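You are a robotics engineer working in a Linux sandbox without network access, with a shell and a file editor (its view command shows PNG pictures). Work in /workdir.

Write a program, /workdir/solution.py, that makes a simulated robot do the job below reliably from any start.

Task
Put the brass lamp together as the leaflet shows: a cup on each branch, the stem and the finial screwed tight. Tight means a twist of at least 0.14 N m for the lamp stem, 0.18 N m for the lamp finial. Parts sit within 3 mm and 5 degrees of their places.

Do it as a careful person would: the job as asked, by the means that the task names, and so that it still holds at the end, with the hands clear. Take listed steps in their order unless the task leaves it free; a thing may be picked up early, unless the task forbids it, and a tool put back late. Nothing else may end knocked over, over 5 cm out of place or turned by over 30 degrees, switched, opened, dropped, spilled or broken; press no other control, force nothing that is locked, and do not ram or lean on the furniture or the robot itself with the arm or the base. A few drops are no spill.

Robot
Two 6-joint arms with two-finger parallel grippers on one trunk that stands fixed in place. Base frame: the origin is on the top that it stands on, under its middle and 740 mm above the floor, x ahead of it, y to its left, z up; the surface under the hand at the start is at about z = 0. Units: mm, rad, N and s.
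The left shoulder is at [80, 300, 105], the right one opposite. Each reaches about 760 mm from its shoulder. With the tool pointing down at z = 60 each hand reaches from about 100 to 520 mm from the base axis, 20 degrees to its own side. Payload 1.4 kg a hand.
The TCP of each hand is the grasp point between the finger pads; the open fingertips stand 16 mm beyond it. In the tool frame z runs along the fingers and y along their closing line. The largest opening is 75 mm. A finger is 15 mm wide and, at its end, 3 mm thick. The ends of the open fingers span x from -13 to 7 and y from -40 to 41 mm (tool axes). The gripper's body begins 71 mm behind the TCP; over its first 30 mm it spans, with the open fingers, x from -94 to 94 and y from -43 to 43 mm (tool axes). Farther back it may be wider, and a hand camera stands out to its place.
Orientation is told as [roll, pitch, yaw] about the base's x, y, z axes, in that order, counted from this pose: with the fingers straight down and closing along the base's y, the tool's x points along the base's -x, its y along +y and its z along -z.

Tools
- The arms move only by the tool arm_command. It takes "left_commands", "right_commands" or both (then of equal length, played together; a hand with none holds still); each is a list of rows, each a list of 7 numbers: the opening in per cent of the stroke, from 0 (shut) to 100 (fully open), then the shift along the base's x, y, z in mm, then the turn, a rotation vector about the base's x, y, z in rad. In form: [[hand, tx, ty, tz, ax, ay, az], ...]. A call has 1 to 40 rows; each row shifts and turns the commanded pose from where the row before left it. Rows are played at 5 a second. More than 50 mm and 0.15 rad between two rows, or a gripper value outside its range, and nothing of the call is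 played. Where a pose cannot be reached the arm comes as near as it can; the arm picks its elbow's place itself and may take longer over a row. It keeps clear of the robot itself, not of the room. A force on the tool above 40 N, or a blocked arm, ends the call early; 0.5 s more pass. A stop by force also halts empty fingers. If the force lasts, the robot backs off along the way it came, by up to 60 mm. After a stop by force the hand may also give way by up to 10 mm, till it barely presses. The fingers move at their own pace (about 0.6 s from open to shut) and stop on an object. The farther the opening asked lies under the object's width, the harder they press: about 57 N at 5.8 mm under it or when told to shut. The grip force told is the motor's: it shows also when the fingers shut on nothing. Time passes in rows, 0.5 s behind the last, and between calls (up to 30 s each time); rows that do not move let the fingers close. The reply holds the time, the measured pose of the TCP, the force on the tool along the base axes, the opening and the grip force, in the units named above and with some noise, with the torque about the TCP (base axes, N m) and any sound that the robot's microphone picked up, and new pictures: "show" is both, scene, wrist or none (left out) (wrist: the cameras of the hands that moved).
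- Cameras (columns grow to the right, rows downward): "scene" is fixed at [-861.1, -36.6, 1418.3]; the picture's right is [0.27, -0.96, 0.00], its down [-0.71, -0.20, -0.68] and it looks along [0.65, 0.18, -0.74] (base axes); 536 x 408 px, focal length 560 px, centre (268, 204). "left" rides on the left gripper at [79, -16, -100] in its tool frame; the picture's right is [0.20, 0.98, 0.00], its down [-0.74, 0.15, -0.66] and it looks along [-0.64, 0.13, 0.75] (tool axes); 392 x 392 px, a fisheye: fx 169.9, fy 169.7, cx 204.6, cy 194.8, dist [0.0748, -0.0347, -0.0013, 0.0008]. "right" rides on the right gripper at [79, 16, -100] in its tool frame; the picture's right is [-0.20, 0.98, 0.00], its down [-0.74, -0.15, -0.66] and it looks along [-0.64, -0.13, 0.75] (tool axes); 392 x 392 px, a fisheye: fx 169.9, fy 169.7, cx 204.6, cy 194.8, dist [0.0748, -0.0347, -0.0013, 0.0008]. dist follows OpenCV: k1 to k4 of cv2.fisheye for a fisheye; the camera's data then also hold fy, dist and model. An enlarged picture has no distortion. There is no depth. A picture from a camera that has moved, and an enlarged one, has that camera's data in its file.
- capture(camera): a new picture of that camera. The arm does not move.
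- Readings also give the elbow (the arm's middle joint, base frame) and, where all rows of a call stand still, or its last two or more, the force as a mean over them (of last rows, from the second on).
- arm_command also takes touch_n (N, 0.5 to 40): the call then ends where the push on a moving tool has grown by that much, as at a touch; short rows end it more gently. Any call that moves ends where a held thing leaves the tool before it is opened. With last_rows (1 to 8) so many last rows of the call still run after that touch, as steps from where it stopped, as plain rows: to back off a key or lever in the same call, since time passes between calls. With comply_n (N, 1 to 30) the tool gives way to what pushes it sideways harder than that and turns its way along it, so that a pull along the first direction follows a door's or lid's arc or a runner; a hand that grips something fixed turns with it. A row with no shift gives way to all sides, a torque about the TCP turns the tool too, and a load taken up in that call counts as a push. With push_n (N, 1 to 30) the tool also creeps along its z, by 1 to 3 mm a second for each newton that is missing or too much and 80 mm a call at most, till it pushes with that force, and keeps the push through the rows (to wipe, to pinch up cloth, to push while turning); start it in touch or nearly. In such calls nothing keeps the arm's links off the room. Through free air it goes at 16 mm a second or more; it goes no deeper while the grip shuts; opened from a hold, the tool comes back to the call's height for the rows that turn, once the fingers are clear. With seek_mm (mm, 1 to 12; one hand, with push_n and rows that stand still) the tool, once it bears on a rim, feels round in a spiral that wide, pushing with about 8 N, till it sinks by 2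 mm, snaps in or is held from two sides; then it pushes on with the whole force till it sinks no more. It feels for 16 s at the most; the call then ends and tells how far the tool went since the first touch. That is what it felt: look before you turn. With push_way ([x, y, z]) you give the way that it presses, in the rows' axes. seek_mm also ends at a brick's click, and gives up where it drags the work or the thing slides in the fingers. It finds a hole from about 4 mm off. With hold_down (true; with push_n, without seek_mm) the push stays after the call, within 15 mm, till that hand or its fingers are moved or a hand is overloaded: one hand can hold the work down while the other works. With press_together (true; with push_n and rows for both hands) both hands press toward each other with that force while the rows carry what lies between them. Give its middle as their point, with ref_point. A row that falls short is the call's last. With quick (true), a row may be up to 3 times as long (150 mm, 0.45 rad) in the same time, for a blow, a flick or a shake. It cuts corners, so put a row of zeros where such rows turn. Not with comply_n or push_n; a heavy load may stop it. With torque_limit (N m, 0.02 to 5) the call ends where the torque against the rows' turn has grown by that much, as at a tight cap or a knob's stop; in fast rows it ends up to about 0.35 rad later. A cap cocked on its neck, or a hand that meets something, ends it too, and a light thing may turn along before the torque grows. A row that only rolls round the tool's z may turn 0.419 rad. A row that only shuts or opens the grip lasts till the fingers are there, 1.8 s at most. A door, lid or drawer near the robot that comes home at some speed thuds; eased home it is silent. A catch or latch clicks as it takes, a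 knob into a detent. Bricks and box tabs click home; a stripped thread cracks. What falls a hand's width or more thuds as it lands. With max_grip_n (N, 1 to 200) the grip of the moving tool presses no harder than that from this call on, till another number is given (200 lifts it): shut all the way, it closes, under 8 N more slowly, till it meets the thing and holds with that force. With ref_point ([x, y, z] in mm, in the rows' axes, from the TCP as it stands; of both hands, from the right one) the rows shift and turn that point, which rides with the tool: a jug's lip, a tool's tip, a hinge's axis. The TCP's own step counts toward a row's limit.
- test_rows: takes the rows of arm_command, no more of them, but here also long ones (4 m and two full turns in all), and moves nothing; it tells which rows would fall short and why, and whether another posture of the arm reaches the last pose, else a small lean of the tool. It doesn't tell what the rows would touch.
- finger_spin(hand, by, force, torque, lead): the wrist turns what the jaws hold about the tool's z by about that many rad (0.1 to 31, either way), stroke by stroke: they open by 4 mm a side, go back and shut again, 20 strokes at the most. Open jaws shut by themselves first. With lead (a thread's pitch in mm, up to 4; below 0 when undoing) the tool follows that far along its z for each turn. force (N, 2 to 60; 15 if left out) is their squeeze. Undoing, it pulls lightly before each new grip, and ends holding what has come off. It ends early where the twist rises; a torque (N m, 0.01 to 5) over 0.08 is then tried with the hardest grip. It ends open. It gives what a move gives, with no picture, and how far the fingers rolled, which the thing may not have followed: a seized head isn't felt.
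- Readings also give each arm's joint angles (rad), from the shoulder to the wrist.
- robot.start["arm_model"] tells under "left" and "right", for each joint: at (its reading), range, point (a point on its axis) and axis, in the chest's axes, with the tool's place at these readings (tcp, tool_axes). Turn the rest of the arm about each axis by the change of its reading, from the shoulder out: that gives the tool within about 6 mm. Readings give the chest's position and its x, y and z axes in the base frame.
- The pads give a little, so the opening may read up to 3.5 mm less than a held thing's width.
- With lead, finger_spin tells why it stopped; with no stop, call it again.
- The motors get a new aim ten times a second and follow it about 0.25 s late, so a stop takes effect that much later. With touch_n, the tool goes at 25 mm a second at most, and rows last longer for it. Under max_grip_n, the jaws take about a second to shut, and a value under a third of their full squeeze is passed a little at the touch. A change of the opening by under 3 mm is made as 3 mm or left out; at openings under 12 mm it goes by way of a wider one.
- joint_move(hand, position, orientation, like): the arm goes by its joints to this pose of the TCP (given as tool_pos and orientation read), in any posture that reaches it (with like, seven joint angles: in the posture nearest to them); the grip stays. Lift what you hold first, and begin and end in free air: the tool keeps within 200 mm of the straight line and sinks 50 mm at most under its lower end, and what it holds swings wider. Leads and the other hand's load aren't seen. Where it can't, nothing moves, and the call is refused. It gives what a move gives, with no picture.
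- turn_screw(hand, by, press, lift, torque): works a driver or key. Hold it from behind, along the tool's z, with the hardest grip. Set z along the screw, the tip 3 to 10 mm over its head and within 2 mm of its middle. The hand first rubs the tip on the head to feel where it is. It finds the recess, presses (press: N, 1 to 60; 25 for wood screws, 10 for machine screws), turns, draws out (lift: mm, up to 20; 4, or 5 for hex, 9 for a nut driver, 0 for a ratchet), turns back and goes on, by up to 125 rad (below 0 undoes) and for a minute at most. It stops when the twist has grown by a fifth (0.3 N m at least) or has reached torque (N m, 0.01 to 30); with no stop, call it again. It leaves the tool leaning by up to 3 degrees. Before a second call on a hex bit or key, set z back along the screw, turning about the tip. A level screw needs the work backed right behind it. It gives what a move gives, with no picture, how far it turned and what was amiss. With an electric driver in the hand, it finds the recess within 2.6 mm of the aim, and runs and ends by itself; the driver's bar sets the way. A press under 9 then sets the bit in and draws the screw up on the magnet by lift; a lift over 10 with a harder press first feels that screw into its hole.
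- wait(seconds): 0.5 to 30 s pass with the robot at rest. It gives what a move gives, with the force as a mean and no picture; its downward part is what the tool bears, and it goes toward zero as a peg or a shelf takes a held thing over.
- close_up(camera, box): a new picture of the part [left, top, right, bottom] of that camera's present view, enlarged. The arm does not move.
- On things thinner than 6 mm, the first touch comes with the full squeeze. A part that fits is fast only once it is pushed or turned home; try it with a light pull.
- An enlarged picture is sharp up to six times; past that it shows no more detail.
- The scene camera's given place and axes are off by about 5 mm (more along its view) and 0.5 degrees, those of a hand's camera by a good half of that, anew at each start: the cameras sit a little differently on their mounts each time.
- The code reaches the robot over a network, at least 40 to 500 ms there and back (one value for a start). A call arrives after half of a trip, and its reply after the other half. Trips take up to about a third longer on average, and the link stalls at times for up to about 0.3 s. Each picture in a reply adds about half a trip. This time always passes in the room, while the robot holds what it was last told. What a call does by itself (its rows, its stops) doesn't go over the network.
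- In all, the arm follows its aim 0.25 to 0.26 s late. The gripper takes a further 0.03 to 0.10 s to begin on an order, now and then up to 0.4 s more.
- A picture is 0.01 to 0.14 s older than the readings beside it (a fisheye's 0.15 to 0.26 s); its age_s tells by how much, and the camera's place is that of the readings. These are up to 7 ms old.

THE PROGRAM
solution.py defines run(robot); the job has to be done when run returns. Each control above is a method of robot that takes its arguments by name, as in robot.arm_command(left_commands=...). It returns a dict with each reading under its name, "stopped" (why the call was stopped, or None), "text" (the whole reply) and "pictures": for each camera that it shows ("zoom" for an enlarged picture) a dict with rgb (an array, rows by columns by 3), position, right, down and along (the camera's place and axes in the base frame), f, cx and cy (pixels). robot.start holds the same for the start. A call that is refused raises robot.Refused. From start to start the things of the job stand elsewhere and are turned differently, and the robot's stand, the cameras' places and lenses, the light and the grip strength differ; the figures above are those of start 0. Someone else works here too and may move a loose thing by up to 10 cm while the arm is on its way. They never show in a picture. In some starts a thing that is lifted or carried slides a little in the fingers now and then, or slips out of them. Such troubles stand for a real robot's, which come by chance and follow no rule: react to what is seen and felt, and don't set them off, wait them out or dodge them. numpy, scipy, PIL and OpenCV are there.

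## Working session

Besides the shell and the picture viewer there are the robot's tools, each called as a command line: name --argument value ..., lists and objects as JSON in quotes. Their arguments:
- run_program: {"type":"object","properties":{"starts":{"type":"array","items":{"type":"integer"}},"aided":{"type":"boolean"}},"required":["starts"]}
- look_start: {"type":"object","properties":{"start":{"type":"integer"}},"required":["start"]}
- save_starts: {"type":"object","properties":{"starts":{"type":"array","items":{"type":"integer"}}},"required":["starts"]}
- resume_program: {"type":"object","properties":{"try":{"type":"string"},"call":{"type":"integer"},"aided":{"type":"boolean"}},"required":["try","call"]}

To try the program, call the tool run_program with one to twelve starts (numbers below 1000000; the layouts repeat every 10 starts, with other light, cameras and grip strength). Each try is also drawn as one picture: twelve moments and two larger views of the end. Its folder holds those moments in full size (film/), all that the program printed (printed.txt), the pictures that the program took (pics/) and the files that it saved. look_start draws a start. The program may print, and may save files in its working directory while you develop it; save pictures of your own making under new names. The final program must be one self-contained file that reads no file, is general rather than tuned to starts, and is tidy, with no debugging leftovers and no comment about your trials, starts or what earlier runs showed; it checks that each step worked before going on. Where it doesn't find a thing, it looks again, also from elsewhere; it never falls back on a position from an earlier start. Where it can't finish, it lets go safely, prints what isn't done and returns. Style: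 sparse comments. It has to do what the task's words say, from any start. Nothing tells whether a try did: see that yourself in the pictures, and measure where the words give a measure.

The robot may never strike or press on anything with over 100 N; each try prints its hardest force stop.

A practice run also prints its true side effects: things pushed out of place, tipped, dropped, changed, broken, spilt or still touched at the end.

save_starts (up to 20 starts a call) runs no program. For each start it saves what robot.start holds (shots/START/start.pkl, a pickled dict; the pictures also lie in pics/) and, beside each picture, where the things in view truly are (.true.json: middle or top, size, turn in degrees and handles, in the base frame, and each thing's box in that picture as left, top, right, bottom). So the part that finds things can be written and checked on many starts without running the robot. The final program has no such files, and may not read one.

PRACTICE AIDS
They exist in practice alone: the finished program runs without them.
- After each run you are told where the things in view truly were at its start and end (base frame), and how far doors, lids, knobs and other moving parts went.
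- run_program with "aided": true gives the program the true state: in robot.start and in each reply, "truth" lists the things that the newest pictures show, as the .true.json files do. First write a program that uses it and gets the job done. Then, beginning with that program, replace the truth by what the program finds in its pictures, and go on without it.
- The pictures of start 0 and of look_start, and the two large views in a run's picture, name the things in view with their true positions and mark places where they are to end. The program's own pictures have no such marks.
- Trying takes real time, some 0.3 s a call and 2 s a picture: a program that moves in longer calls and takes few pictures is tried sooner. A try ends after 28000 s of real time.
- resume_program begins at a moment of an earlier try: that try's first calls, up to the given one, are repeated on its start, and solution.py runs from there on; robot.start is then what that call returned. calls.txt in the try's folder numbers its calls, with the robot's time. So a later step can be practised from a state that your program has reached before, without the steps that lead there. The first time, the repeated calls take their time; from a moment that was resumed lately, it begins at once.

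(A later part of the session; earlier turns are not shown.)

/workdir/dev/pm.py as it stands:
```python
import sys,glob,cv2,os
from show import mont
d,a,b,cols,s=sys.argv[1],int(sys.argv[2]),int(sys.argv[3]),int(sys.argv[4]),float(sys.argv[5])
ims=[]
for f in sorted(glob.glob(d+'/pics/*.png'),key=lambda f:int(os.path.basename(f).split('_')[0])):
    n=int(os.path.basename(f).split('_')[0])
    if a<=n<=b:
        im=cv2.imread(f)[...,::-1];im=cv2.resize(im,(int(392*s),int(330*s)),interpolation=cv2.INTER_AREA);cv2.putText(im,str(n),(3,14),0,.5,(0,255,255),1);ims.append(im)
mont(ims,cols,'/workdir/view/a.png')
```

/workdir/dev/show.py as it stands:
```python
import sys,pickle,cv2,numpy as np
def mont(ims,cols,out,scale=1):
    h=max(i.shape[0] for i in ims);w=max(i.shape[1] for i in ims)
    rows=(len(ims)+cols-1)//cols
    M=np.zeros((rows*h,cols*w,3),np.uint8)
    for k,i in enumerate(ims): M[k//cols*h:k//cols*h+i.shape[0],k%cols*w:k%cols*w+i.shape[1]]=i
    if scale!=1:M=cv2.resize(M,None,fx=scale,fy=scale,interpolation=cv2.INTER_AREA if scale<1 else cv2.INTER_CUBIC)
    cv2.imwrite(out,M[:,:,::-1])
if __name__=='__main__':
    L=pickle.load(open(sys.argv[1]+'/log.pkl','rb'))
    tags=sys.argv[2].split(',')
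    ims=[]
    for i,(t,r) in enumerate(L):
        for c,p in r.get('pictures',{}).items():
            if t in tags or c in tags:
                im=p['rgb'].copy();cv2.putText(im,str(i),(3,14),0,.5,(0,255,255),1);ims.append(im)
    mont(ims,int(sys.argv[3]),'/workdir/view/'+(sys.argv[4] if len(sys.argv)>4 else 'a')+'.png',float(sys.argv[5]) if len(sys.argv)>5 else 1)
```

run_program --starts '[220,221,222,223,224,225,226,227,228,229]' --aided false

```text
start 220: the program ran to its end; ended at 1670 s after 1098 calls; force stops 0; side effects: none; picture: runs/052_start220/film.png
truly, at the start (base frame, mm): lamp foot middle [308.0, 136.0, 60.0], turned -49.0 degrees; lamp branch middle [548.0, 587.0, 21.0], turned 178.0 degrees; oil cup middle [133.0, 213.0, 16.0], turned 168.0 degrees; lamp branch middle [466.0, 520.0, 21.0], turned 7.0 degrees; oil cup middle [82.0, 129.0, 16.0], turned 149.0 degrees; lamp branch middle [743.0, 301.0, 21.0], turned -32.0 degrees; oil cup middle [1.0, 158.0, 16.0], turned 125.0 degrees; lamp branch middle [493.0, 162.0, 21.0], turned 145.0 degrees; oil cup middle [268.0, 323.0, 16.0], turned 103.0 degrees; lamp branch middle [406.0, 261.0, 21.0], turned -14.0 degrees; oil cup middle [216.0, 4.0, 16.0], turned 156.0 degrees; drip dish middle [253.0, -74.0, 5.0], turned -59.0 degrees; ball spacer middle [619.0, 288.0, 11.0], turned -93.0 degrees; oil bowl middle [100.0, -123.0, 11.0], turned 107.0 degrees; lamp stem middle [326.0, -46.0, 15.0], turned -147.0 degrees; lamp finial middle [668.0, 524.0, 13.0], turned -32.0 degrees
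truly, at the end (base frame, mm): lamp foot middle [308.0, 136.0, 60.0], turned -49.0 degrees; lamp branch middle [302.0, 206.0, 112.0], turned 95.0 degrees; oil cup middle [252.0, 44.0, 138.0], turned -176.0 degrees; lamp branch middle [271.0, 76.0, 112.0], turned -121.0 degrees; oil cup middle [407.0, 178.0, 138.0], turned -168.0 degrees; lamp branch middle [354.0, 83.0, 112.0], turned -49.0 degrees; oil cup middle [203.0, 161.0, 138.0], turned 166.0 degrees; lamp branch middle [239.0, 152.0, 112.0], turned 167.0 degrees; oil cup middle [378.0, 54.0, 138.0], turned 34.0 degrees; lamp branch middle [372.0, 164.0, 112.0], turned 23.0 degrees; oil cup middle [299.0, 243.0, 138.0], turned 120.0 degrees; drip dish middle [307.0, 136.0, 189.0], turned -30.0 degrees; ball spacer middle [308.0, 135.0, 205.0], turned -125.0 degrees; oil bowl middle [308.0, 135.0, 227.0], turned 163.0 degrees; lamp stem middle [308.0, 136.0, 179.0], turned 136.0 degrees; lamp finial middle [308.0, 136.0, 267.0], turned -80.0 degrees
The lamp is assembled.

start 221: the program ran to its end; ended at 1556 s after 1260 calls; force stops 0; side effects: none; picture: runs/052_start221/film.png
truly, at the start (base frame, mm): lamp foot middle [394.0, 198.0, 60.0], turned 35.0 degrees; lamp branch middle [422.0, 603.0, 21.0], turned 58.0 degrees; oil cup middle [-80.0, 120.0, 16.0], turned -152.0 degrees; lamp branch middle [532.0, 228.0, 21.0], turned 132.0 degrees; oil cup middle [207.0, 312.0, 16.0], turned 102.0 degrees; lamp branch middle [293.0, 430.0, 21.0], turned -180.0 degrees; oil cup middle [84.0, -128.0, 16.0], turned 40.0 degrees; lamp branch middle [497.0, 686.0, 21.0], turned -22.0 degrees; oil cup middle [223.0, 172.0, 16.0], turned 141.0 degrees; lamp branch middle [690.0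, 283.0, 21.0], turned -50.0 degrees; drip dish middle [146.0, 224.0, 5.0], turned -121.0 degrees; ball spacer middle [351.0, 328.0, 11.0], turned -4.0 degrees; oil bowl middle [255.0, -11.0, 11.0], turned -112.0 degrees; lamp stem middle [431.0, 76.0, 14.0], turned 42.0 degrees; lamp finial middle [674.0, 535.0, 13.0], turned -148.0 degrees; furniture polish can middle [205.0, -403.0, 98.0], turned -135.0 degrees
truly, at the end (base frame, mm): lamp foot middle [394.0, 198.0, 60.0], turned 35.0 degrees; lamp branch middle [452.0, 238.0, 112.0], turned 35.0 degrees; oil cup middle [483.0, 259.0, 138.0], turned -49.0 degrees; lamp branch middle [324.0, 199.0, 112.0], turned 179.0 degrees; oil cup middle [362.0, 300.0, 138.0], turned 65.0 degrees; lamp branch middle [373.0, 265.0, 112.0], turned 107.0 degrees; oil cup middle [359.0, 96.0, 138.0], turned 89.0 degrees; lamp branch middle [371.0, 131.0, 112.0], turned -109.0 degrees; oil cup middle [480.0, 132.0, 138.0], turned 172.0 degrees; lamp branch middle [450.0, 155.0, 112.0], turned -37.0 degrees; oil cup middle [287.0, 201.0, 138.0], turned 87.0 degrees; drip dish middle [395.0, 198.0, 189.0], turned 150.0 degrees; ball spacer middle [395.0, 197.0, 205.0], turned 31.0 degrees; oil bowl middle [395.0, 197.0, 227.0], turned -79.0 degrees; lamp stem middle [394.0, 198.0, 179.0], turned 131.0 degrees; lamp finial middle [394.0, 198.0, 267.0], turned 76.0 degrees
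Trouble: stopped in row 4 (left hand): the held thing left the tool; the commanded pose is now the measured one
Trouble: the cup is not where it was
Trouble: stopped in row 10 (left hand): the held thing left the tool; the commanded pose is now the measured one
Trouble: left hand out of reach, approached as far as the arm can
The lamp is assembled.

start 222: the program ran to its end; ended at 2169 s after 2104 calls; force stops 0; side effects: none; picture: runs/052_start222/film.png
truly, at the start (base frame, mm): lamp foot middle [389.0, 156.0, 60.0], turned -137.0 degrees; lamp branch middle [796.0, 356.0, 21.0], turned 41.0 degrees; oil cup middle [230.0, 98.0, 16.0], turned 23.0 degrees; lamp branch middle [333.0, 360.0, 21.0], turned 20.0 degrees; oil cup middle [179.0, 227.0, 16.0], turned -7.0 degrees; lamp branch middle [576.0, 158.0, 21.0], turned 150.0 degrees; oil cup middle [181.0, -152.0, 16.0], turned -161.0 degrees; lamp branch middle [663.0, 507.0, 21.0], turned -67.0 degrees; oil cup middle [432.0, 15.0, 16.0], turned 38.0 degrees; lamp branch middle [446.0, 287.0, 21.0], turned 113.0 degrees; oil cup middle [286.0, 257.0, 16.0], turned 97.0 degrees; drip dish middle [295.0, -29.0, 5.0], turned 180.0 degrees; ball spacer middle [406.0, 488.0, 11.0], turned -175.0 degrees; oil bowl middle [266.0, -239.0, 11.0], turned 81.0 degrees; lamp stem middle [690.0, 349.0, 14.0], turned -113.0 degrees; lamp finial middle [806.0, 266.0, 13.0], turned -18.0 degrees
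truly, at the end (base frame, mm): lamp foot middle [389.0, 156.0, 60.0], turned -138.0 degrees; lamp branch middle [459.0, 163.0, 112.0], turned 6.0 degrees; oil cup middle [496.0, 167.0, 138.0], turned 49.0 degrees; lamp branch middle [403.0, 225.0, 112.0], turned 78.0 degrees; oil cup middle [410.0, 261.0, 138.0], turned -14.0 degrees; lamp branch middle [328.0, 191.0, 112.0], turned 150.0 degrees; lamp branch middle [418.0, 92.0, 112.0], turned -66.0 degrees; oil cup middle [296.0, 209.0, 138.0], turned -63.0 degrees; lamp branch middle [337.0, 109.0, 112.0], turned -138.0 degrees; oil cup middle [433.0, 57.0, 138.0], turned 125.0 degrees; drip dish middle [389.0, 156.0, 189.0], turned -150.0 degrees; ball spacer middle [389.0, 155.0, 205.0], turned 123.0 degrees; oil bowl middle [389.0, 157.0, 227.0], turned 125.0 degrees; lamp stem middle [389.0, 156.0, 179.0], turned 67.0 degrees; lamp finial middle [840.0, 247.0, 12.0], turned 163.0 degrees; lid middle [276.0, -474.0, 190.0], turned -135.0 degrees
Trouble: something is in the way
Trouble: stopped in row 4 (left hand): the held thing left the tool; the commanded pose is now the measured one
Trouble: the finial is out of reach
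Trouble: the finial is out of reach
Trouble: the finial is out of reach
Trouble: the finial is out of reach
Trouble: the finial is out of reach
Trouble: the finial is out of reach
Trouble: the finial is out of reach
Trouble: the finial is out of reach
Trouble: the finial is out of reach
Trouble: the finial is out of reach
Trouble: the finial is out of reach
Trouble: a branch is not to be found
Trouble: a branch is not to be found
Trouble: a branch is not to be found
Trouble: a branch is not to be found
Trouble: a branch is not to be found
Trouble: a branch is not to be found
Not done: 1 x branch not fitted, 1 x cup not fitted, 1 x finial not fitted.

start 223: the program ran to its end; ended at 1383 s after 1050 calls; force stops 0; side effects: none; picture: runs/052_start223/film.png
truly, at the start (base frame, mm): lamp foot middle [437.0, 208.0, 60.0], turned 131.0 degrees; lamp branch middle [435.0, 518.0, 21.0], turned -107.0 degrees; oil cup middle [127.0, 80.0, 16.0], turned -47.0 degrees; lamp branch middle [772.0, 394.0, 21.0], turned 146.0 degrees; oil cup middle [429.0, 6.0, 16.0], turned 128.0 degrees; lamp branch middle [740.0, 250.0, 21.0], turned 91.0 degrees; oil cup middle [30.0, 126.0, 16.0], turned 13.0 degrees; lamp branch middle [332.0, 267.0, 21.0], turned -144.0 degrees; oil cup middle [183.0, 136.0, 16.0], turned 63.0 degrees; lamp branch middle [595.0, 280.0, 9.0], turned -167.0 degrees; oil cup middle [239.0, 94.0, 16.0], turned -44.0 degrees; drip dish middle [127.0, -117.0, 5.0], turned -103.0 degrees; ball spacer middle [386.0, 370.0, 11.0], turned -149.0 degrees; oil bowl middle [258.0, -171.0, 11.0], turned 148.0 degrees; lamp stem middle [337.0, 135.0, 14.0], turned -45.0 degrees; lamp finial middle [586.0, 121.0, 13.0], turned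 -58.0 degrees
truly, at the end (base frame, mm): lamp foot middle [437.0, 208.0, 60.0], turned 131.0 degrees; lamp branch middle [391.0, 262.0, 112.0], turned 131.0 degrees; oil cup middle [368.0, 290.0, 138.0], turned 26.0 degrees; lamp branch middle [506.0, 193.0, 112.0], turned -13.0 degrees; oil cup middle [448.0, 102.0, 138.0], turned 137.0 degrees; lamp branch middle [473.0, 269.0, 112.0], turned 59.0 degrees; oil cup middle [492.0, 301.0, 138.0], turned 177.0 degrees; lamp branch middle [373.0, 180.0, 112.0], turned -157.0 degrees; oil cup middle [339.0, 166.0, 138.0], turned 67.0 degrees; lamp branch middle [444.0, 138.0, 112.0], turned -85.0 degrees; oil cup middle [542.0, 185.0, 138.0], turned -4.0 degrees; drip dish middle [437.0, 208.0, 189.0], turned -32.0 degrees; ball spacer middle [437.0, 208.0, 205.0], turned -176.0 degrees; oil bowl middle [438.0, 208.0, 227.0], turned -158.0 degrees; lamp stem middle [437.0, 208.0, 179.0], turned 152.0 degrees; lamp finial middle [437.0, 208.0, 267.0], turned 25.0 degrees
Trouble: stopped in row 5 (left hand): the held thing left the tool; the commanded pose is now the measured one
The lamp is assembled.

start 224: the program ran to its end; ended at 1699 s after 1199 calls; force stops 0; side effects: none; picture: runs/052_start224/film.png
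truly, at the start (base frame, mm): lamp foot middle [410.0, 156.0, 60.0], turned -135.0 degrees; lamp branch middle [761.0, 364.0, 21.0], turned 141.0 degrees; oil cup middle [268.0, 168.0, 16.0], turned -120.0 degrees; lamp branch middle [662.0, 557.0, 21.0], turned 123.0 degrees; oil cup middle [200.0, -144.0, 16.0], turned -149.0 degrees; lamp branch middle [519.0, 485.0, 21.0], turned -35.0 degrees; oil cup middle [207.0, 235.0, 16.0], turned -72.0 degrees; lamp branch middle [564.0, 154.0, 21.0], turned -42.0 degrees; oil cup middle [490.0, 37.0, 16.0], turned -65.0 degrees; lamp branch middle [252.0, 334.0, 21.0], turned -14.0 degrees; oil cup middle [251.0, -1.0, 16.0], turned 158.0 degrees; drip dish middle [338.0, 256.0, 5.0], turned -28.0 degrees; ball spacer middle [420.0, 487.0, 11.0], turned 59.0 degrees; oil bowl middle [321.0, -226.0, 11.0], turned 125.0 degrees; lamp stem middle [482.0, 243.0, 16.0], turned 113.0 degrees; lamp finial middle [663.0, 269.0, 13.0], turned 142.0 degrees
truly, at the end (base frame, mm): lamp foot middle [404.0, 151.0, 60.0], turned -142.0 degrees; lamp branch middle [427.0, 85.0, 112.0], turned -70.0 degrees; oil cup middle [439.0, 49.0, 138.0], turned -103.0 degrees; lamp branch middle [424.0, 219.0, 112.0], turned 74.0 degrees; oil cup middle [511.0, 154.0, 138.0], turned -106.0 degrees; lamp branch middle [474.0, 153.0, 112.0], turned 2.0 degrees; oil cup middle [318.0, 86.0, 138.0], turned -103.0 degrees; lamp branch middle [348.0, 108.0, 112.0], turned -142.0 degrees; oil cup middle [434.0, 254.0, 138.0], turned -173.0 degrees; lamp branch middle [345.0, 191.0, 112.0], turned 146.0 degrees; oil cup middle [315.0, 212.0, 138.0], turned -177.0 degrees; drip dish middle [404.0, 152.0, 189.0], turned 39.0 degrees; ball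 spacer middle [404.0, 152.0, 205.0], turned 6.0 degrees; oil bowl middle [404.0, 151.0, 227.0], turned 149.0 degrees; lamp stem middle [404.0, 151.0, 179.0], turned 86.0 degrees; lamp finial middle [404.0, 151.0, 267.0], turned 39.0 degrees
Trouble: the cup is not where it was
The lamp is assembled.

start 225: the program ran to its end; ended at 1838 s after 1134 calls; force stops 0; side effects: none; picture: runs/052_start225/film.png
truly, at the start (base frame, mm): lamp foot middle [382.0, 190.0, 60.0], turned -138.0 degrees; lamp branch middle [703.0, 477.0, 21.0], turned -128.0 degrees; oil cup middle [486.0, 56.0, 16.0], turned -71.0 degrees; lamp branch middle [320.0, 344.0, 21.0], turned -33.0 degrees; oil cup middle [295.0, 3.0, 16.0], turned 52.0 degrees; lamp branch middle [494.0, 243.0, 21.0], turned -40.0 degrees; oil cup middle [110.0, 133.0, 16.0], turned 123.0 degrees; lamp branch middle [530.0, 455.0, 34.0], turned -109.0 degrees; oil cup middle [249.0, 269.0, 16.0], turned 35.0 degrees; lamp branch middle [620.0, 373.0, 21.0], turned -134.0 degrees; oil cup middle [122.0, -66.0, 16.0], turned 128.0 degrees; drip dish middle [250.0, 142.0, 5.0], turned -140.0 degrees; ball spacer middle [557.0, 130.0, 11.0], turned -76.0 degrees; oil bowl middle [177.0, 35.0, 11.0], turned 36.0 degrees; lamp stem middle [419.0, 493.0, 14.0], turned 5.0 degrees; lamp finial middle [800.0, 355.0, 13.0], turned -137.0 degrees
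truly, at the end (base frame, mm): lamp foot middle [382.0, 190.0, 60.0], turned -138.0 degrees; lamp branch middle [330.0, 143.0, 112.0], turned -138.0 degrees; oil cup middle [404.0, 296.0, 138.0], turned -64.0 degrees; lamp branch middle [397.0, 259.0, 112.0], turned 78.0 degrees; oil cup middle [489.0, 202.0, 138.0], turned 88.0 degrees; lamp branch middle [452.0, 198.0, 112.0], turned 6.0 degrees; oil cup middle [303.0, 118.0, 138.0], turned 124.0 degrees; lamp branch middle [411.0, 126.0, 112.0], turned -66.0 degrees; oil cup middle [426.0, 92.0, 138.0], turned -82.0 degrees; lamp branch middle [321.0, 226.0, 112.0], turned 150.0 degrees; oil cup middle [289.0, 244.0, 138.0], turned -169.0 degrees; drip dish middle [383.0, 191.0, 189.0], turned -146.0 degrees; ball spacer middle [383.0, 190.0, 205.0], turned -130.0 degrees; oil bowl middle [383.0, 190.0, 227.0], turned 90.0 degrees; lamp stem middle [382.0, 190.0, 179.0], turned 153.0 degrees; lamp finial middle [382.0, 190.0, 267.0], turned 43.0 degrees
Trouble: stopped in row 5 (left hand): the held thing left the tool; the commanded pose is now the measured one
Trouble: stopped in row 5 (left hand): the held thing left the tool; the commanded pose is now the measured one
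The lamp is assembled.

start 226: the program ran to its end; ended at 1251 s after 1044 calls; force stops 0; side effects: none; picture: runs/052_start226/film.png
truly, at the start (base frame, mm): lamp foot middle [330.0, 50.0, 60.0], turned -90.0 degrees; lamp branch middle [240.0, 342.0, 29.0], turned 172.0 degrees; oil cup middle [144.0, -121.0, 16.0], turned -124.0 degrees; lamp branch middle [137.0, 202.0, 21.0], turned -143.0 degrees; oil cup middle [169.0, 40.0, 16.0], turned 6.0 degrees; lamp branch middle [447.0, 286.0, 21.0], turned 63.0 degrees; oil cup middle [428.0, -344.0, 16.0], turned 90.0 degrees; lamp branch middle [231.0, 150.0, 21.0], turned 90.0 degrees; oil cup middle [369.0, -140.0, 16.0], turned -160.0 degrees; lamp branch middle [484.0, 5.0, 21.0], turned 133.0 degrees; oil cup middle [306.0, -223.0, 16.0], turned -156.0 degrees; drip dish middle [463.0, 93.0, 5.0], turned -134.0 degrees; ball spacer middle [473.0, 411.0, 11.0], turned 76.0 degrees; oil bowl middle [537.0, -231.0, 11.0], turned -99.0 degrees; lamp stem middle [304.0, 486.0, 14.0], turned 135.0 degrees; lamp finial middle [455.0, 179.0, 13.0], turned 93.0 degrees
truly, at the end (base frame, mm): lamp foot middle [330.0, 50.0, 60.0], turned -90.0 degrees; lamp branch middle [288.0, 107.0, 112.0], turned 126.0 degrees; oil cup middle [267.0, 137.0, 138.0], turned -92.0 degrees; lamp branch middle [329.0, -20.0, 112.0], turned -90.0 degrees; oil cup middle [330.0, -57.0, 138.0], turned -17.0 degrees; lamp branch middle [397.0, 28.0, 112.0], turned -18.0 degrees; oil cup middle [227.0, 18.0, 138.0], turned 165.0 degrees; lamp branch middle [371.0, 107.0, 112.0], turned 54.0 degrees; oil cup middle [393.0, 137.0, 138.0], turned -132.0 degrees; lamp branch middle [263.0, 29.0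, 112.0], turned -162.0 degrees; oil cup middle [432.0, 17.0, 138.0], turned -124.0 degrees; drip dish middle [330.0, 50.0, 189.0], turned -97.0 degrees; ball spacer middle [330.0, 49.0, 205.0], turned 14.0 degrees; oil bowl middle [330.0, 51.0, 227.0], turned -69.0 degrees; lamp stem middle [330.0, 50.0, 179.0], turned 143.0 degrees; lamp finial middle [330.0, 50.0, 267.0], turned 21.0 degrees
Trouble: the branch has moved
The lamp is assembled.

start 227: the program ran to its end; ended at 1438 s after 1125 calls; force stops 0; side effects: none; picture: runs/052_start227/film.png
truly, at the start (base frame, mm): lamp foot middle [339.0, 156.0, 60.0], turned -135.0 degrees; lamp branch middle [565.0, 420.0, 33.0], turned -157.0 degrees; oil cup middle [297.0, 270.0, 16.0], turned -46.0 degrees; lamp branch middle [306.0, 468.0, 21.0], turned 16.0 degrees; oil cup middle [109.0, -62.0, 16.0], turned -65.0 degrees; lamp branch middle [707.0, 249.0, 21.0], turned -53.0 degrees; oil cup middle [124.0, 173.0, 16.0], turned 162.0 degrees; lamp branch middle [210.0, 234.0, 21.0], turned 98.0 degrees; oil cup middle [397.0, 1.0, 16.0], turned -178.0 degrees; lamp branch middle [563.0, 190.0, 21.0], turned 98.0 degrees; oil cup middle [154.0, 20.0, 16.0], turned -54.0 degrees; drip dish middle [288.0, -65.0, 5.0], turned 128.0 degrees; ball spacer middle [479.0, 132.0, 11.0], turned -94.0 degrees; oil bowl middle [308.0, -226.0, 11.0], turned 46.0 degrees; lamp stem middle [586.0, 306.0, 14.0], turned 11.0 degrees; lamp finial middle [445.0, 217.0, 13.0], turned 102.0 degrees
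truly, at the end (base frame, mm): lamp foot middle [297.0, 103.0, 60.0], turned -135.0 degrees; lamp branch middle [234.0, 134.0, 112.0], turned 153.0 degrees; oil cup middle [346.0, 7.0, 138.0], turned -35.0 degrees; lamp branch middle [366.0, 114.0, 112.0], turned 9.0 degrees; oil cup middle [201.0, 151.0, 138.0], turned -30.0 degrees; lamp branch middle [329.0, 40.0, 112.0], turned -63.0 degrees; oil cup middle [403.0, 121.0, 138.0], turned -137.0 degrees; lamp branch middle [248.0, 53.0, 112.0], turned -135.0 degrees; oil cup middle [313.0, 208.0, 138.0], turned -124.0 degrees; lamp branch middle [307.0, 172.0, 112.0], turned 81.0 degrees; oil cup middle [222.0, 26.0, 138.0], turned -67.0 degrees; drip dish middle [297.0, 103.0, 189.0], turned 114.0 degrees; ball spacer middle [297.0, 102.0, 205.0], turned -75.0 degrees; oil bowl middle [297.0, 102.0, 227.0], turned 68.0 degrees; lamp stem middle [297.0, 103.0, 179.0], turned 123.0 degrees; lamp finial middle [297.0, 103.0, 267.0], turned -20.0 degrees
Trouble: the branch has moved
Trouble: stopped in row 6 (left hand): the held thing left the tool; the commanded pose is now the measured one
Trouble: stopped in row 7 (left hand): the held thing left the tool; the commanded pose is now the measured one
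The lamp is assembled.

start 228: the program ran to its end; ended at 1344 s after 1123 calls; force stops 0; side effects: none; picture: runs/052_start228/film.png
truly, at the start (base frame, mm): lamp foot middle [344.0, 216.0, 60.0], turned 137.0 degrees; lamp branch middle [652.0, 345.0, 21.0], turned 66.0 degrees; oil cup middle [192.0, 261.0, 16.0], turned -113.0 degrees; lamp branch middle [373.0, 353.0, 21.0], turned 132.0 degrees; oil cup middle [-34.0, 148.0, 16.0], turned -26.0 degrees; lamp branch middle [449.0, 302.0, 21.0], turned 39.0 degrees; oil cup middle [140.0, -12.0, 16.0], turned 55.0 degrees; lamp branch middle [615.0, 607.0, 21.0], turned -64.0 degrees; oil cup middle [162.0, 131.0, 16.0], turned 170.0 degrees; lamp branch middle [180.0, 377.0, 21.0], turned 114.0 degrees; oil cup middle [197.0, -104.0, 16.0], turned -78.0 degrees; drip dish middle [518.0, 270.0, 5.0], turned 71.0 degrees; ball spacer middle [281.0, 307.0, 11.0], turned -102.0 degrees; oil bowl middle [276.0, 57.0, 11.0], turned 51.0 degrees; lamp stem middle [386.0, 38.0, 14.0], turned -122.0 degrees; lamp finial middle [274.0, 435.0, 13.0], turned -2.0 degrees
truly, at the end (base frame, mm): lamp foot middle [344.0, 217.0, 60.0], turned 137.0 degrees; lamp branch middle [374.0, 280.0, 112.0], turned 65.0 degrees; oil cup middle [250.0, 165.0, 138.0], turned -89.0 degrees; lamp branch middle [293.0, 265.0, 112.0], turned 137.0 degrees; oil cup middle [451.0, 203.0, 138.0], turned 51.0 degrees; lamp branch middle [414.0, 208.0, 112.0], turned -7.0 degrees; oil cup middle [391.0, 314.0, 138.0], turned 140.0 degrees; lamp branch middle [358.0, 148.0, 112.0], turned -79.0 degrees; oil cup middle [364.0, 112.0, 138.0], turned -129.0 degrees; lamp branch middle [282.0, 183.0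, 112.0], turned -151.0 degrees; oil cup middle [267.0, 291.0, 138.0], turned -2.0 degrees; drip dish middle [345.0, 216.0, 189.0], turned 86.0 degrees; ball spacer middle [345.0, 217.0, 205.0], turned 167.0 degrees; oil bowl middle [345.0, 217.0, 227.0], turned 72.0 degrees; lamp stem middle [344.0, 217.0, 179.0], turned 168.0 degrees; lamp finial middle [344.0, 217.0, 267.0], turned 33.0 degrees
Trouble: stopped in row 6 (left hand): the held thing left the tool; the commanded pose is now the measured one
Trouble: stopped in row 5 (left hand): the held thing left the tool; the commanded pose is now the measured one
The lamp is assembled.

start 229: the program ran to its end; ended at 1683 s after 1125 calls; force stops 0; side effects: none; picture: runs/052_start229/film.png
truly, at the start (base frame, mm): lamp foot middle [365.0, 209.0, 60.0], turned 38.0 degrees; lamp branch middle [599.0, 278.0, 21.0], turned 52.0 degrees; oil cup middle [398.0, 79.0, 16.0], turned -53.0 degrees; lamp branch middle [648.0, 492.0, 21.0], turned 140.0 degrees; oil cup middle [22.0, -115.0, 16.0], turned 21.0 degrees; lamp branch middle [306.0, 396.0, 21.0], turned -46.0 degrees; oil cup middle [106.0, -25.0, 16.0], turned -73.0 degrees; lamp branch middle [212.0, 341.0, 21.0], turned -41.0 degrees; oil cup middle [219.0, -12.0, 16.0], turned 123.0 degrees; lamp branch middle [713.0, 387.0, 21.0], turned 32.0 degrees; oil cup middle [-11.0, 129.0, 16.0], turned -47.0 degrees; drip dish middle [530.0, 165.0, 5.0], turned 82.0 degrees; ball spacer middle [340.0, 12.0, 11.0], turned 65.0 degrees; oil bowl middle [295.0, -229.0, 11.0], turned -124.0 degrees; lamp stem middle [214.0, 208.0, 14.0], turned 144.0 degrees; lamp finial middle [624.0, 208.0, 13.0], turned 129.0 degrees
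truly, at the end (base frame, mm): lamp foot middle [365.0, 209.0, 60.0], turned 38.0 degrees; lamp branch middle [420.0, 253.0, 112.0], turned 38.0 degrees; oil cup middle [258.0, 205.0, 138.0], turned -178.0 degrees; lamp branch middle [340.0, 275.0, 112.0], turned 110.0 degrees; oil cup middle [328.0, 310.0, 138.0], turned 151.0 degrees; lamp branch middle [294.0, 207.0, 112.0], turned -178.0 degrees; oil cup middle [336.0, 106.0, 138.0], turned -119.0 degrees; lamp branch middle [345.0, 142.0, 112.0], turned -106.0 degrees; oil cup middle [449.0, 276.0, 138.0], turned -177.0 degrees; lamp branch middle [423.0, 170.0, 112.0], turned -34.0 degrees; oil cup middle [453.0, 149.0, 138.0], turned 90.0 degrees; drip dish middle [364.0, 210.0, 189.0], turned 137.0 degrees; ball spacer middle [364.0, 209.0, 205.0], turned 93.0 degrees; oil bowl middle [365.0, 209.0, 227.0], turned -82.0 degrees; lamp stem middle [365.0, 209.0, 179.0], turned -167.0 degrees; lamp finial middle [365.0, 209.0, 267.0], turned 30.0 degrees
Trouble: left hand out of reach, approached as far as the arm can
The lamp is assembled.
```

```bash
cd /workdir; sed -n '/^def rake_stroke/,/^def advance/p' solution.py | head -190; ls runs/052_start222/pics | wc -l
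```

```text
def rake_stroke(world, arm, thing, pull):
    """The tool's poses for the stroke of the shut fingers that best takes a thing along this way, or None."""
    space, points = Space(world, arm, [thing, world.other(arm)]), apply(thing.T, SURFACE[thing.kind])
    centre, space.shy = points.mean(0) * [1, 1, 0], -8
    line = pose(rz(heading(-pull)), centre)
    points = apply(inv(line), points)
    points = points[np.abs(points[:, 1]) < 16]
    hand = hand_balls(0, arm.mount[:3, 3]) - [5, 0, 16, 0]
    fingers, places, strokes = hand[hand[:, 2] > -40], np.arange(points[:, 0].min(), points[:, 0].max() + 28, 3), []
    ahead = heading(centre - arm.base.T[:3, 3]) - heading(-pull)
    leans = [(0, tilt) for tilt in range(36, 84, 3)] + [(yaw, tilt) for yaw in (-60, -30, 0, 30, 60) for tilt in (-52, -40, -20, 0, 25, 50)]
    for R in [rz(ahead + yaw * DEG) @ ry(-tilt * DEG) @ rz(roll * DEG) @ DOWN for yaw, tilt in leans for roll in range(-105, 106, 15)]:
        tools = line @ np.array([pose(R, x * EX + 15 * EZ - R @ [5, 0, 16]) for x in places])
        if leeway(arm.joints(tools[::6], 0)).max() < -.3:
            continue
        balls, whole = moved(pose(R), fingers), moved(pose(R), hand)
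        k, n = np.nonzero(np.abs(balls[:, 1:2] - points[:, 1]) < balls[:, 3:] + .8)
        room = (balls[k, 3] + .8) ** 2 - (balls[k, 1] - points[n, 1]) ** 2 - (balls[k, 0] - points[n, 0] + places[:, None]) ** 2
        resting_on = np.where(room > 0, np.sqrt(np.abs(room)) + points[n, 2] - balls[k, 2], 0).max(1, initial=0)
        height = np.maximum(resting_on - 3, 4 - (whole[:, 2] - whole[:, 3]).min())
        catch = np.maximum.accumulate(resting_on) - height
        tools[:, 2, 3] += height - 15
        ok = (catch > 3.5) & (leeway(arm.joints(tools, 0)) > -.1)
        strokes += zip((np.minimum(catch, 14) - .05 * places - 2 * np.maximum(resting_on - height, 0) / 3)[ok], tools[ok])
    strokes.sort(key=lambda stroke: -stroke[0])
    tools = np.array([T for _, T in strokes]).reshape(-1, 4, 4)
    ways = np.array([raised(tools, 28)] + [shift(*d * pull) @ tools for d in (0, 25, 50, 75)])
    q = arm.joints(ways, 2)
    usable = np.flatnonzero(leeway(q).min(0) > .02)
    for some in np.array_split(usable[::1 + len(usable) // 2000], 40):
        for step in (1, 0, 2, 3, 4):
            some = some[space.clearance(q[step, some], 0, far=6) > 4] if len(some) else some
        if len(some):
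            return ways[:, some[0]]


def plan_rake(world, thing):
    """The arm, the stroke and the way that take a thing toward the handiest place, or None."""
    arms = sorted(world.arms.values(), key=lambda a: norm(a.base.T[:3, 3] - thing.middle))
    pulls = SPINS[::3, :3, 0] @ rz(heading(arms[0].base.T[:3, 3] - thing.middle)).T
    ends = thing.middle + 60 * pulls
    scores = .3 * np.minimum(room_at(world, thing, ends), 50) + .3 * np.minimum(norm(ends - world.foot.T[:3, 3]), 200) - remoteness(arms[0], ends)
    scores -= sum(25 * (pulls @ pull > .95) for place, pull in world.raked if norm(place - thing.middle) < 10)
    fixed = Space(world, arms[0], [t for t in world.things if t.kind in JOINTS and not t.seat] + arms)
    free = [fixed.gap(moved(shift(*d * pulls[k] + 3 * EZ) @ thing.T, CARGO[thing.kind])) for k in range(len(pulls)) for d in (30, 45, 60)]
    free = (np.reshape(free, (len(pulls), -1)).min(1) > 3) & (world.margin(ends) > 40)
    for pull in pulls[free][np.argsort(-scores[free])[:8]]:
        for arm in arms:
            way = rake_stroke(world, arm, thing, pull)
            if way is not None:
                return arm, way, pull


def rake(world, thing):
    """Sweeps a thing out of a place where it cannot be pinched."""
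    plan, before = plan_rake(world, thing), thing.T
    if not plan:
        thing.moves += 1
        # it may lie otherwise than it seemed from afar
        if world.setbacks % 3 == 1:
            world.forget(thing)
            search(world, [thing.kind], afar=False)
        raise Trouble(f'the {thing.kind} is out of reach')
    arm, way, pull = plan
    if prepare(world, arm):
        return
    world.raked.append((thing.middle, pull))
    make_room(world, arm, thing.middle)
    arm.opening = 0
    travel(world, arm, arm.joints(way[0], 2))
    if sight(world, arm, thing):
        if thing.moved_from(before) > 4:
            return world.raked.pop()
        way = shift(*thing.middle - apply(before, thing.shape.middle)) @ way
        arm.glide(way[1], mm=3, trust=0, rest=2)
        arm.glide(*way[2:], mm=3, trust=0, rest=3)
        arm.glide(raised(way[-1], 45), rest=3)
    world.forget(thing)
    search(world, [thing.kind])


# ---------------------------------------------------------------- finding things

COUNTS = dict(foot=1, branch=5, cup=5, stem=1, dish=1, spacer=1, bowl=1, finial=1, rack=1, can=1)
YAWS = dict(foot=np.arange(0, 72, 12), branch=np.arange(0, 360, 7.5), stem=np.arange(0, 360, 7.5), rack=np.arange(0, 360, 5))


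def colours(view):
    """Masks of the brass (with all else that is yellow), the wood, the table and the can's lemon yellow."""
    level = np.log(cv2.GaussianBlur(view.rgb.astype(np.float32), (0, 0), 1) + 10)
    red, yellow = level[..., 0] - level[..., 1], level[..., 1] - level[..., 2]
    glint = (level[..., 0] > 5.5) & (yellow > .15)
    brass = ((yellow > .5) | glint) & (red > -.03)
    dull = ~brass & (red > .22) & (yellow > -.15)
    hue = cv2.GaussianBlur(yellow - .4 * red, (0, 0), 1.5)
    wood = dull & (hue > np.percentile(np.r_[hue[dull], -.1], 30) + .09)
    cast = np.clip(np.median(np.r_[red[dull & ~wood], np.full(200, .45)]) - .45, -.1, .1)
    return brass, wood, dull & ~wood, (yellow > .7) & (red - .8 * cast < .235 * yellow) & (level[..., 0] < 5.45)


def morph(mask, how, size):
    return cv2.morphologyEx(mask.astype(np.uint8), how, cv2.getStructuringElement(cv2.MORPH_ELLIPSE, (size, size))) > 0


def on_level(view, camera, pixels, z):
    """Where the rays of these pixels meet the height z."""
    rays = view.rays(pixels) @ camera[:3, :3].T
    return camera[:3, 3] + rays * (z - camera[2, 3]) / np.minimum(rays[..., 2:], -.02)


def covered(world, view, camera, things):
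    """The pixels that the robot, the leaflet or these things take up."""
    mask, back = np.zeros((view.h, view.w), np.uint8), inv(camera)
    solids = [apply(t.T, (CAN_BERTH if t.kind == 'can' else t.shape).faces) for t in things]
    solids += [apply(world.leaflet.T, LEAFLET.faces)] if world.leaflet else []
    for face in apply(back, np.concatenate(solids + [np.zeros((0, 3, 3))])):
        if face[:, 2].min() > 10:
            cv2.fillConvexPoly(mask, np.clip(view.project(face), -9999, 9999).round().astype(np.int32), 1)
    balls = moved(back, np.vstack([arm.balls(arm.q, arm.width) for arm in world.arms.values()] + [MAST]))
    balls = balls[(balls[:, 2] > balls[:, 3] + 25)]
    robot = np.zeros_like(mask)
    for u, r in zip(np.clip(view.project(balls[:, :3]), -9999, 9999), view.f * balls[:, 3] / balls[:, 2]):
        cv2.circle(robot, tuple(u.round().astype(int)), int(r), 1, -1)
    return mask > 0, robot > 0


def find_table(world):
    """Finds the table's outline by its colour; returns points all over its top."""
    count, labels, stats, _ = cv2.connectedComponentsWithStats(morph(colours(world.view)[2], cv2.MORPH_OPEN, 5).astype(np.uint8))
    pixels = np.argwhere(np.isin(labels, [k for k in range(1, count) if stats[k, 4] > 250]))[:, ::-1]
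    ground = on_level(world.view, world.camera.T, pixels, 0)[:, :2]
    ground = np.vstack([np.unique(np.round(ground[norm(ground) < 1500] / 8), axis=0) * 8, 50 * SPINS[:, :2, 0]])
    # the table's side has the same colour and makes the top look wider
    world.edges = ConvexHull(ground).equations + [0, 0, 30]
    return ground


def find_leaflet(world, table):
    """Finds the leaflet, which leans near the table's back edge, by its bright outline and its print; then the wall."""
    view, camera = world.view, world.camera.T
    darkest = view.rgb.min(2).astype(np.float32)
    paper = cv2.morphologyEx(darkest, cv2.MORPH_CLOSE, np.ones((5, 5), np.uint8))
    robot = covered(world, view, camera, [])[1]
    ink = (darkest < .8 * paper) & (paper > .7 * np.percentile(paper, 97)) & ~robot
    maps = np.dstack([np.log(cv2.GaussianBlur(paper, (0, 0), .7) + 10), np.minimum(cv2.GaussianBlur(ink * np.float32(12), (0, 0), 5), 1)])
    maps[robot] = np.nan
    up, steps = unit(LEAN), np.linspace(.07, .93, 7)
    rim = [(420 * (s - .5) * EY + end * LEAN, out) for s in steps for end, out in ((0, -up), (1, up))]
    rim += [(210 * side * EY + s * LEAN, side * EY) for s in steps for side in (-1, 1)]
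    rim, out = np.array(rim).transpose(1, 0, 2)
    most = np.where(out[:, 2] < 0, 1., .4)
    best = np.array([500., 0, 0])
    for spans, step, turn, band in (((18, 26, 18), 20, 5, 20), ((5, 5, 4), 8, 2, 10), ((4, 4, 4), 2.5, .6, 5)):
        grid = best + np.stack(np.meshgrid(*[np.arange(-n, n + 1) for n in spans]), -1).reshape(-1, 3) * [step, step, turn * DEG]
        scores = np.zeros(len(grid))
        for a in np.unique(grid[:, 2]):
            which, way = grid[:, 2] == a, rz(a)[:2, 0]
            points = np.array([rim - band * out, rim + band * out, .6 * rim + .2 * LEAN]) @ rz(a).T + grid[which, None, None] * [1, 1, 0]
            u = view.project(apply(inv(camera), points)).reshape(which.sum(), -1, 2).astype(np.float32)
            seen = cv2.remap(maps, u, None, cv2.INTER_NEAREST, borderValue=(np.nan, np.nan)).reshape(-1, 3, len(rim), 2)
            outline = np.nan_to_num(np.clip(seen[:, 0, :, 0] - seen[:, 1, :, 0], -most, most), nan=.04).mean(1)
            behind = (table @ way).max() - grid[which, :2] @ way
            scores[which] = outline + .5 * np.nan_to_num(seen[:, 2, :, 1] - .6, nan=.1).mean(1) - np.maximum(behind - 330, 0) / 300
        best = grid[np.argmax(scores)]
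    if scores.max() < .2:
        return
    T = pose(rz(best[2]), best * [1, 1, 0])
    world.leaflet = Frame(world.belief, None, T, spread((30, 30, .1), (.1, .1, 3)))
    world.belief.measure(world.camera, world.leaflet, inv(camera) @ T, np.linalg.inv(spread((3, 3, 50), (5, 5, 1))))
    turns = best[2] + np.arange(-10, 10, .5) * DEG
    along = [table @ np.c_[rz(a)[:2, :2], -rz(a)[:2, :2]] for a in turns]
    k = np.argmax([(d > d.max(0) - 20).sum() for d in along])
    wall = pose(rz(turns[k])) @ shift(max(along[k][:, 0].max(), best[:2] @ rz(turns[k])[:2, 0] + LEAN[0] + 20))
    world.wall = Frame(world.belief, world.leaflet, inv(T) @ wall, spread(0, 0))


def find_can(world, arm, view):
    """Looks for the tall can in a hand's wide picture, since an arm may hide it from the scene camera."""
    camera, (_, _, table, lemon) = arm.camera.T, colours(view)
    blind = (covered(world, view, camera, [])[1] | (cv2.blur(view.rgb.max(2), (5, 5)) < 12)) & ~lemon
    spots = camera[:3, 3] * [1, 1, 0] + np.stack(np.meshgrid(*[np.arange(-450, 450, 6.)] * 2, [0.]), -1).reshape(-1, 3)
    side = unit(np.cross(spots - camera[:3, 3], EZ))[:, None]
    heights = np.linspace(12, 180, 9)[:, None] * EZ
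    arc = [np.cos(a) * np.cross(side, EZ) + np.sin(a) * side for a in (-.8, -.4, 0, .4, .8)]

    def share(mask, offsets):
        u = view.project(apply(inv(camera), spots[:, None] + np.concatenate(offsets, 1))).astype(np.float32)
        seen = cv2.remap(np.where(blind, np.nan, mask).astype(np.float32), u, None, cv2.INTER_NEAREST, borderValue=np.nan)
        return np.nansum(seen, 1) / ((~np.isnan(seen)).sum(1) + .1 * seen.shape[1])

2348
```

View /workdir/runs/052_start222/film.png

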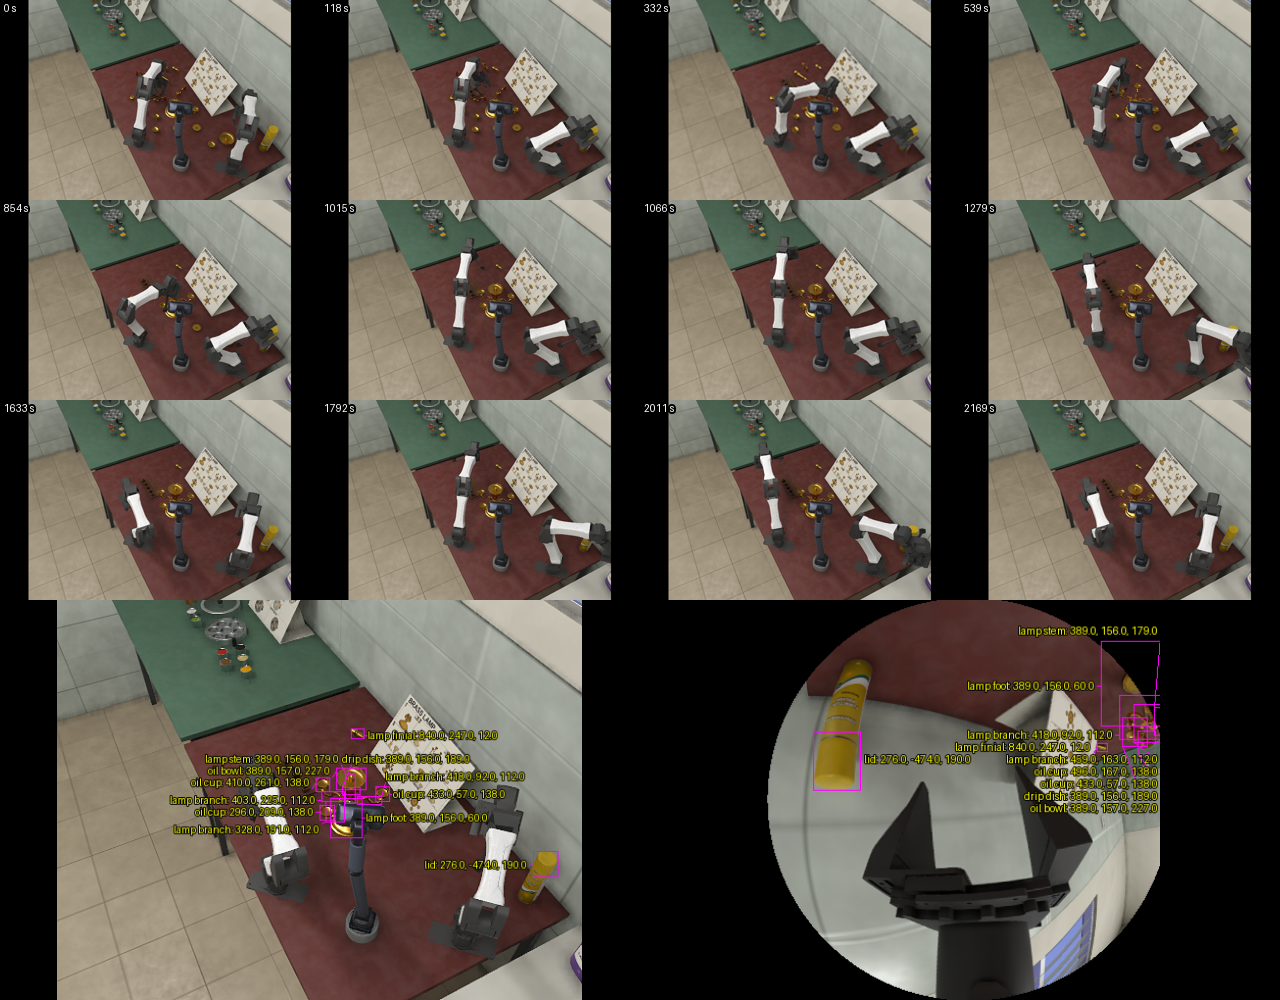

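```bash
cd /workdir && awk '$2>60 && $2<260 {printf "%s:%s:%s ",$1,$2,substr($4,1,5)}' runs/052_start222/calls.txt | fold -w 230 | head -30; cd dev; python pm.py ../runs/052_start222 95 200 9 .42
```

```text
108:60.4:close 109:60.8:close 110:61.3:close 111:61.8:close 112:62.1:test_ 113:65.0:arm_c 114:65.1:close 115:65.6:close 116:66.0:close 117:66.5:close 118:67.0:close 119:67.2:test_ 120:70.4:arm_c 121:70.5:close 122:70.6:close 123:7
0.7:close 124:71.1:close 125:71.5:close 126:71.8:test_ 127:75.5:arm_c 128:75.6:close 129:76.1:close 130:76.6:close 131:77.2:close 132:77.8:close 133:78.0:test_ 134:80.6:arm_c 135:80.7:close 136:80.8:close 137:80.9:close 138:81.1:c
lose 139:81.5:close 140:81.8:test_ 141:84.6:arm_c 142:84.6:close 143:85.1:close 144:85.5:close 145:86.0:close 146:86.5:close 147:86.8:test_ 148:89.9:arm_c 149:90.0:close 150:90.6:close 151:91.0:close 152:91.5:close 153:92.0:close 
154:92.3:test_ 155:95.1:arm_c 156:95.1:close 157:95.6:close 158:96.1:close 159:96.6:close 160:97.1:close 161:97.4:test_ 162:101.4:arm_c 163:101.5:close 164:102.0:close 165:102.4:close 166:103.0:close 167:103.5:close 168:103.6:capt
u 169:103.7:close 170:103.9:close 171:104.1:close 172:104.3:close 173:104.6:close 174:104.8:close 175:104.9:close 176:105.1:close 177:105.3:close 178:105.5:close 179:105.7:close 180:105.9:close 181:106.0:close 182:106.3:test_ 183:
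108.3:arm_c 184:108.3:close 185:108.5:close 186:108.8:close 187:109.1:close 188:109.5:test_ 189:115.5:arm_c 190:115.5:close 191:115.7:close 192:116.0:close 193:116.2:close 194:116.5:close 195:116.7:close 196:116.8:close 197:117.0:
close 198:117.2:close 199:117.3:close 200:118.2:captu 201:120.8:test_ 202:127.4:arm_c 203:127.5:close 204:127.6:captu 205:128.6:test_ 206:129.8:arm_c 207:129.8:close 208:129.9:close 209:133.0:arm_c 210:139.5:arm_c 211:141.9:arm_c 
212:141.9:close 213:142.1:close 214:143.0:close 215:143.2:captu 216:143.3:close 217:144.9:test_ 218:148.3:arm_c 219:148.3:close 220:148.5:close 221:148.6:close 222:148.7:close 223:149.0:captu 224:149.1:close 225:151.6:test_ 226:16
0.0:arm_c 227:160.0:close 228:162.0:arm_c 229:162.1:close 230:163.6:arm_c 231:163.6:close 232:165.0:arm_c 233:165.1:close 234:166.1:arm_c 235:167.1:arm_c 236:169.1:wait 237:169.2:captu 238:169.3:close 239:171.7:test_ 240:173.6:arm
_c 241:175.7:wait 242:177.0:arm_c 243:177.1:captu 244:177.2:close 245:178.8:test_ 246:186.4:arm_c 247:186.5:close 248:186.6:close 249:186.8:close 250:186.9:close 251:187.2:close 252:187.2:close 253:187.4:close 254:188.2:captu 255:
188.3:close 256:195.2:wait 257:196.6:arm_c 258:196.6:captu 259:196.7:captu 260:196.8:close 261:198.0:test_ 262:202.6:arm_c 263:202.7:close 264:204.5:arm_c 265:204.6:close 266:206.0:arm_c 267:206.0:close 268:207.5:arm_c 269:207.5:c
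lose 270:208.3:arm_c 271:210.3:arm_c 272:211.8:arm_c 273:211.9:close 274:212.9:test_ 275:217.0:arm_c 276:217.1:close 277:217.2:close 278:217.4:close 279:219.0:arm_c 280:219.1:close 281:219.2:close 282:220.3:arm_c 283:221.0:arm_c 2
84:221.1:close 285:221.2:close 286:222.1:arm_c 287:222.8:arm_c 288:223.6:arm_c 289:224.4:arm_c 290:226.5:arm_c 291:228.1:arm_c 292:229.4:arm_c 293:231.0:arm_c 294:232.4:arm_c 295:233.9:arm_c 296:234.0:close 297:234.1:close 298:234
.3:captu 299:234.4:close 300:235.6:test_ 301:239.2:arm_c 302:239.2:close 303:241.1:arm_c 304:241.1:close 305:242.6:arm_c 306:242.6:close 307:244.1:arm_c 308:244.1:close 309:244.9:arm_c 310:245.7:arm_c 311:247.8:arm_c 312:249.4:arm
_c 313:249.5:close 314:250.2:test_ 315:255.6:arm_c 316:255.7:close 317:255.8:close 318:256.0:close 319:257.4:arm_c 320:258.4:arm_c 321:258.4:close 322:258.6:close 323:258.8:close 324:259.0:close 
```

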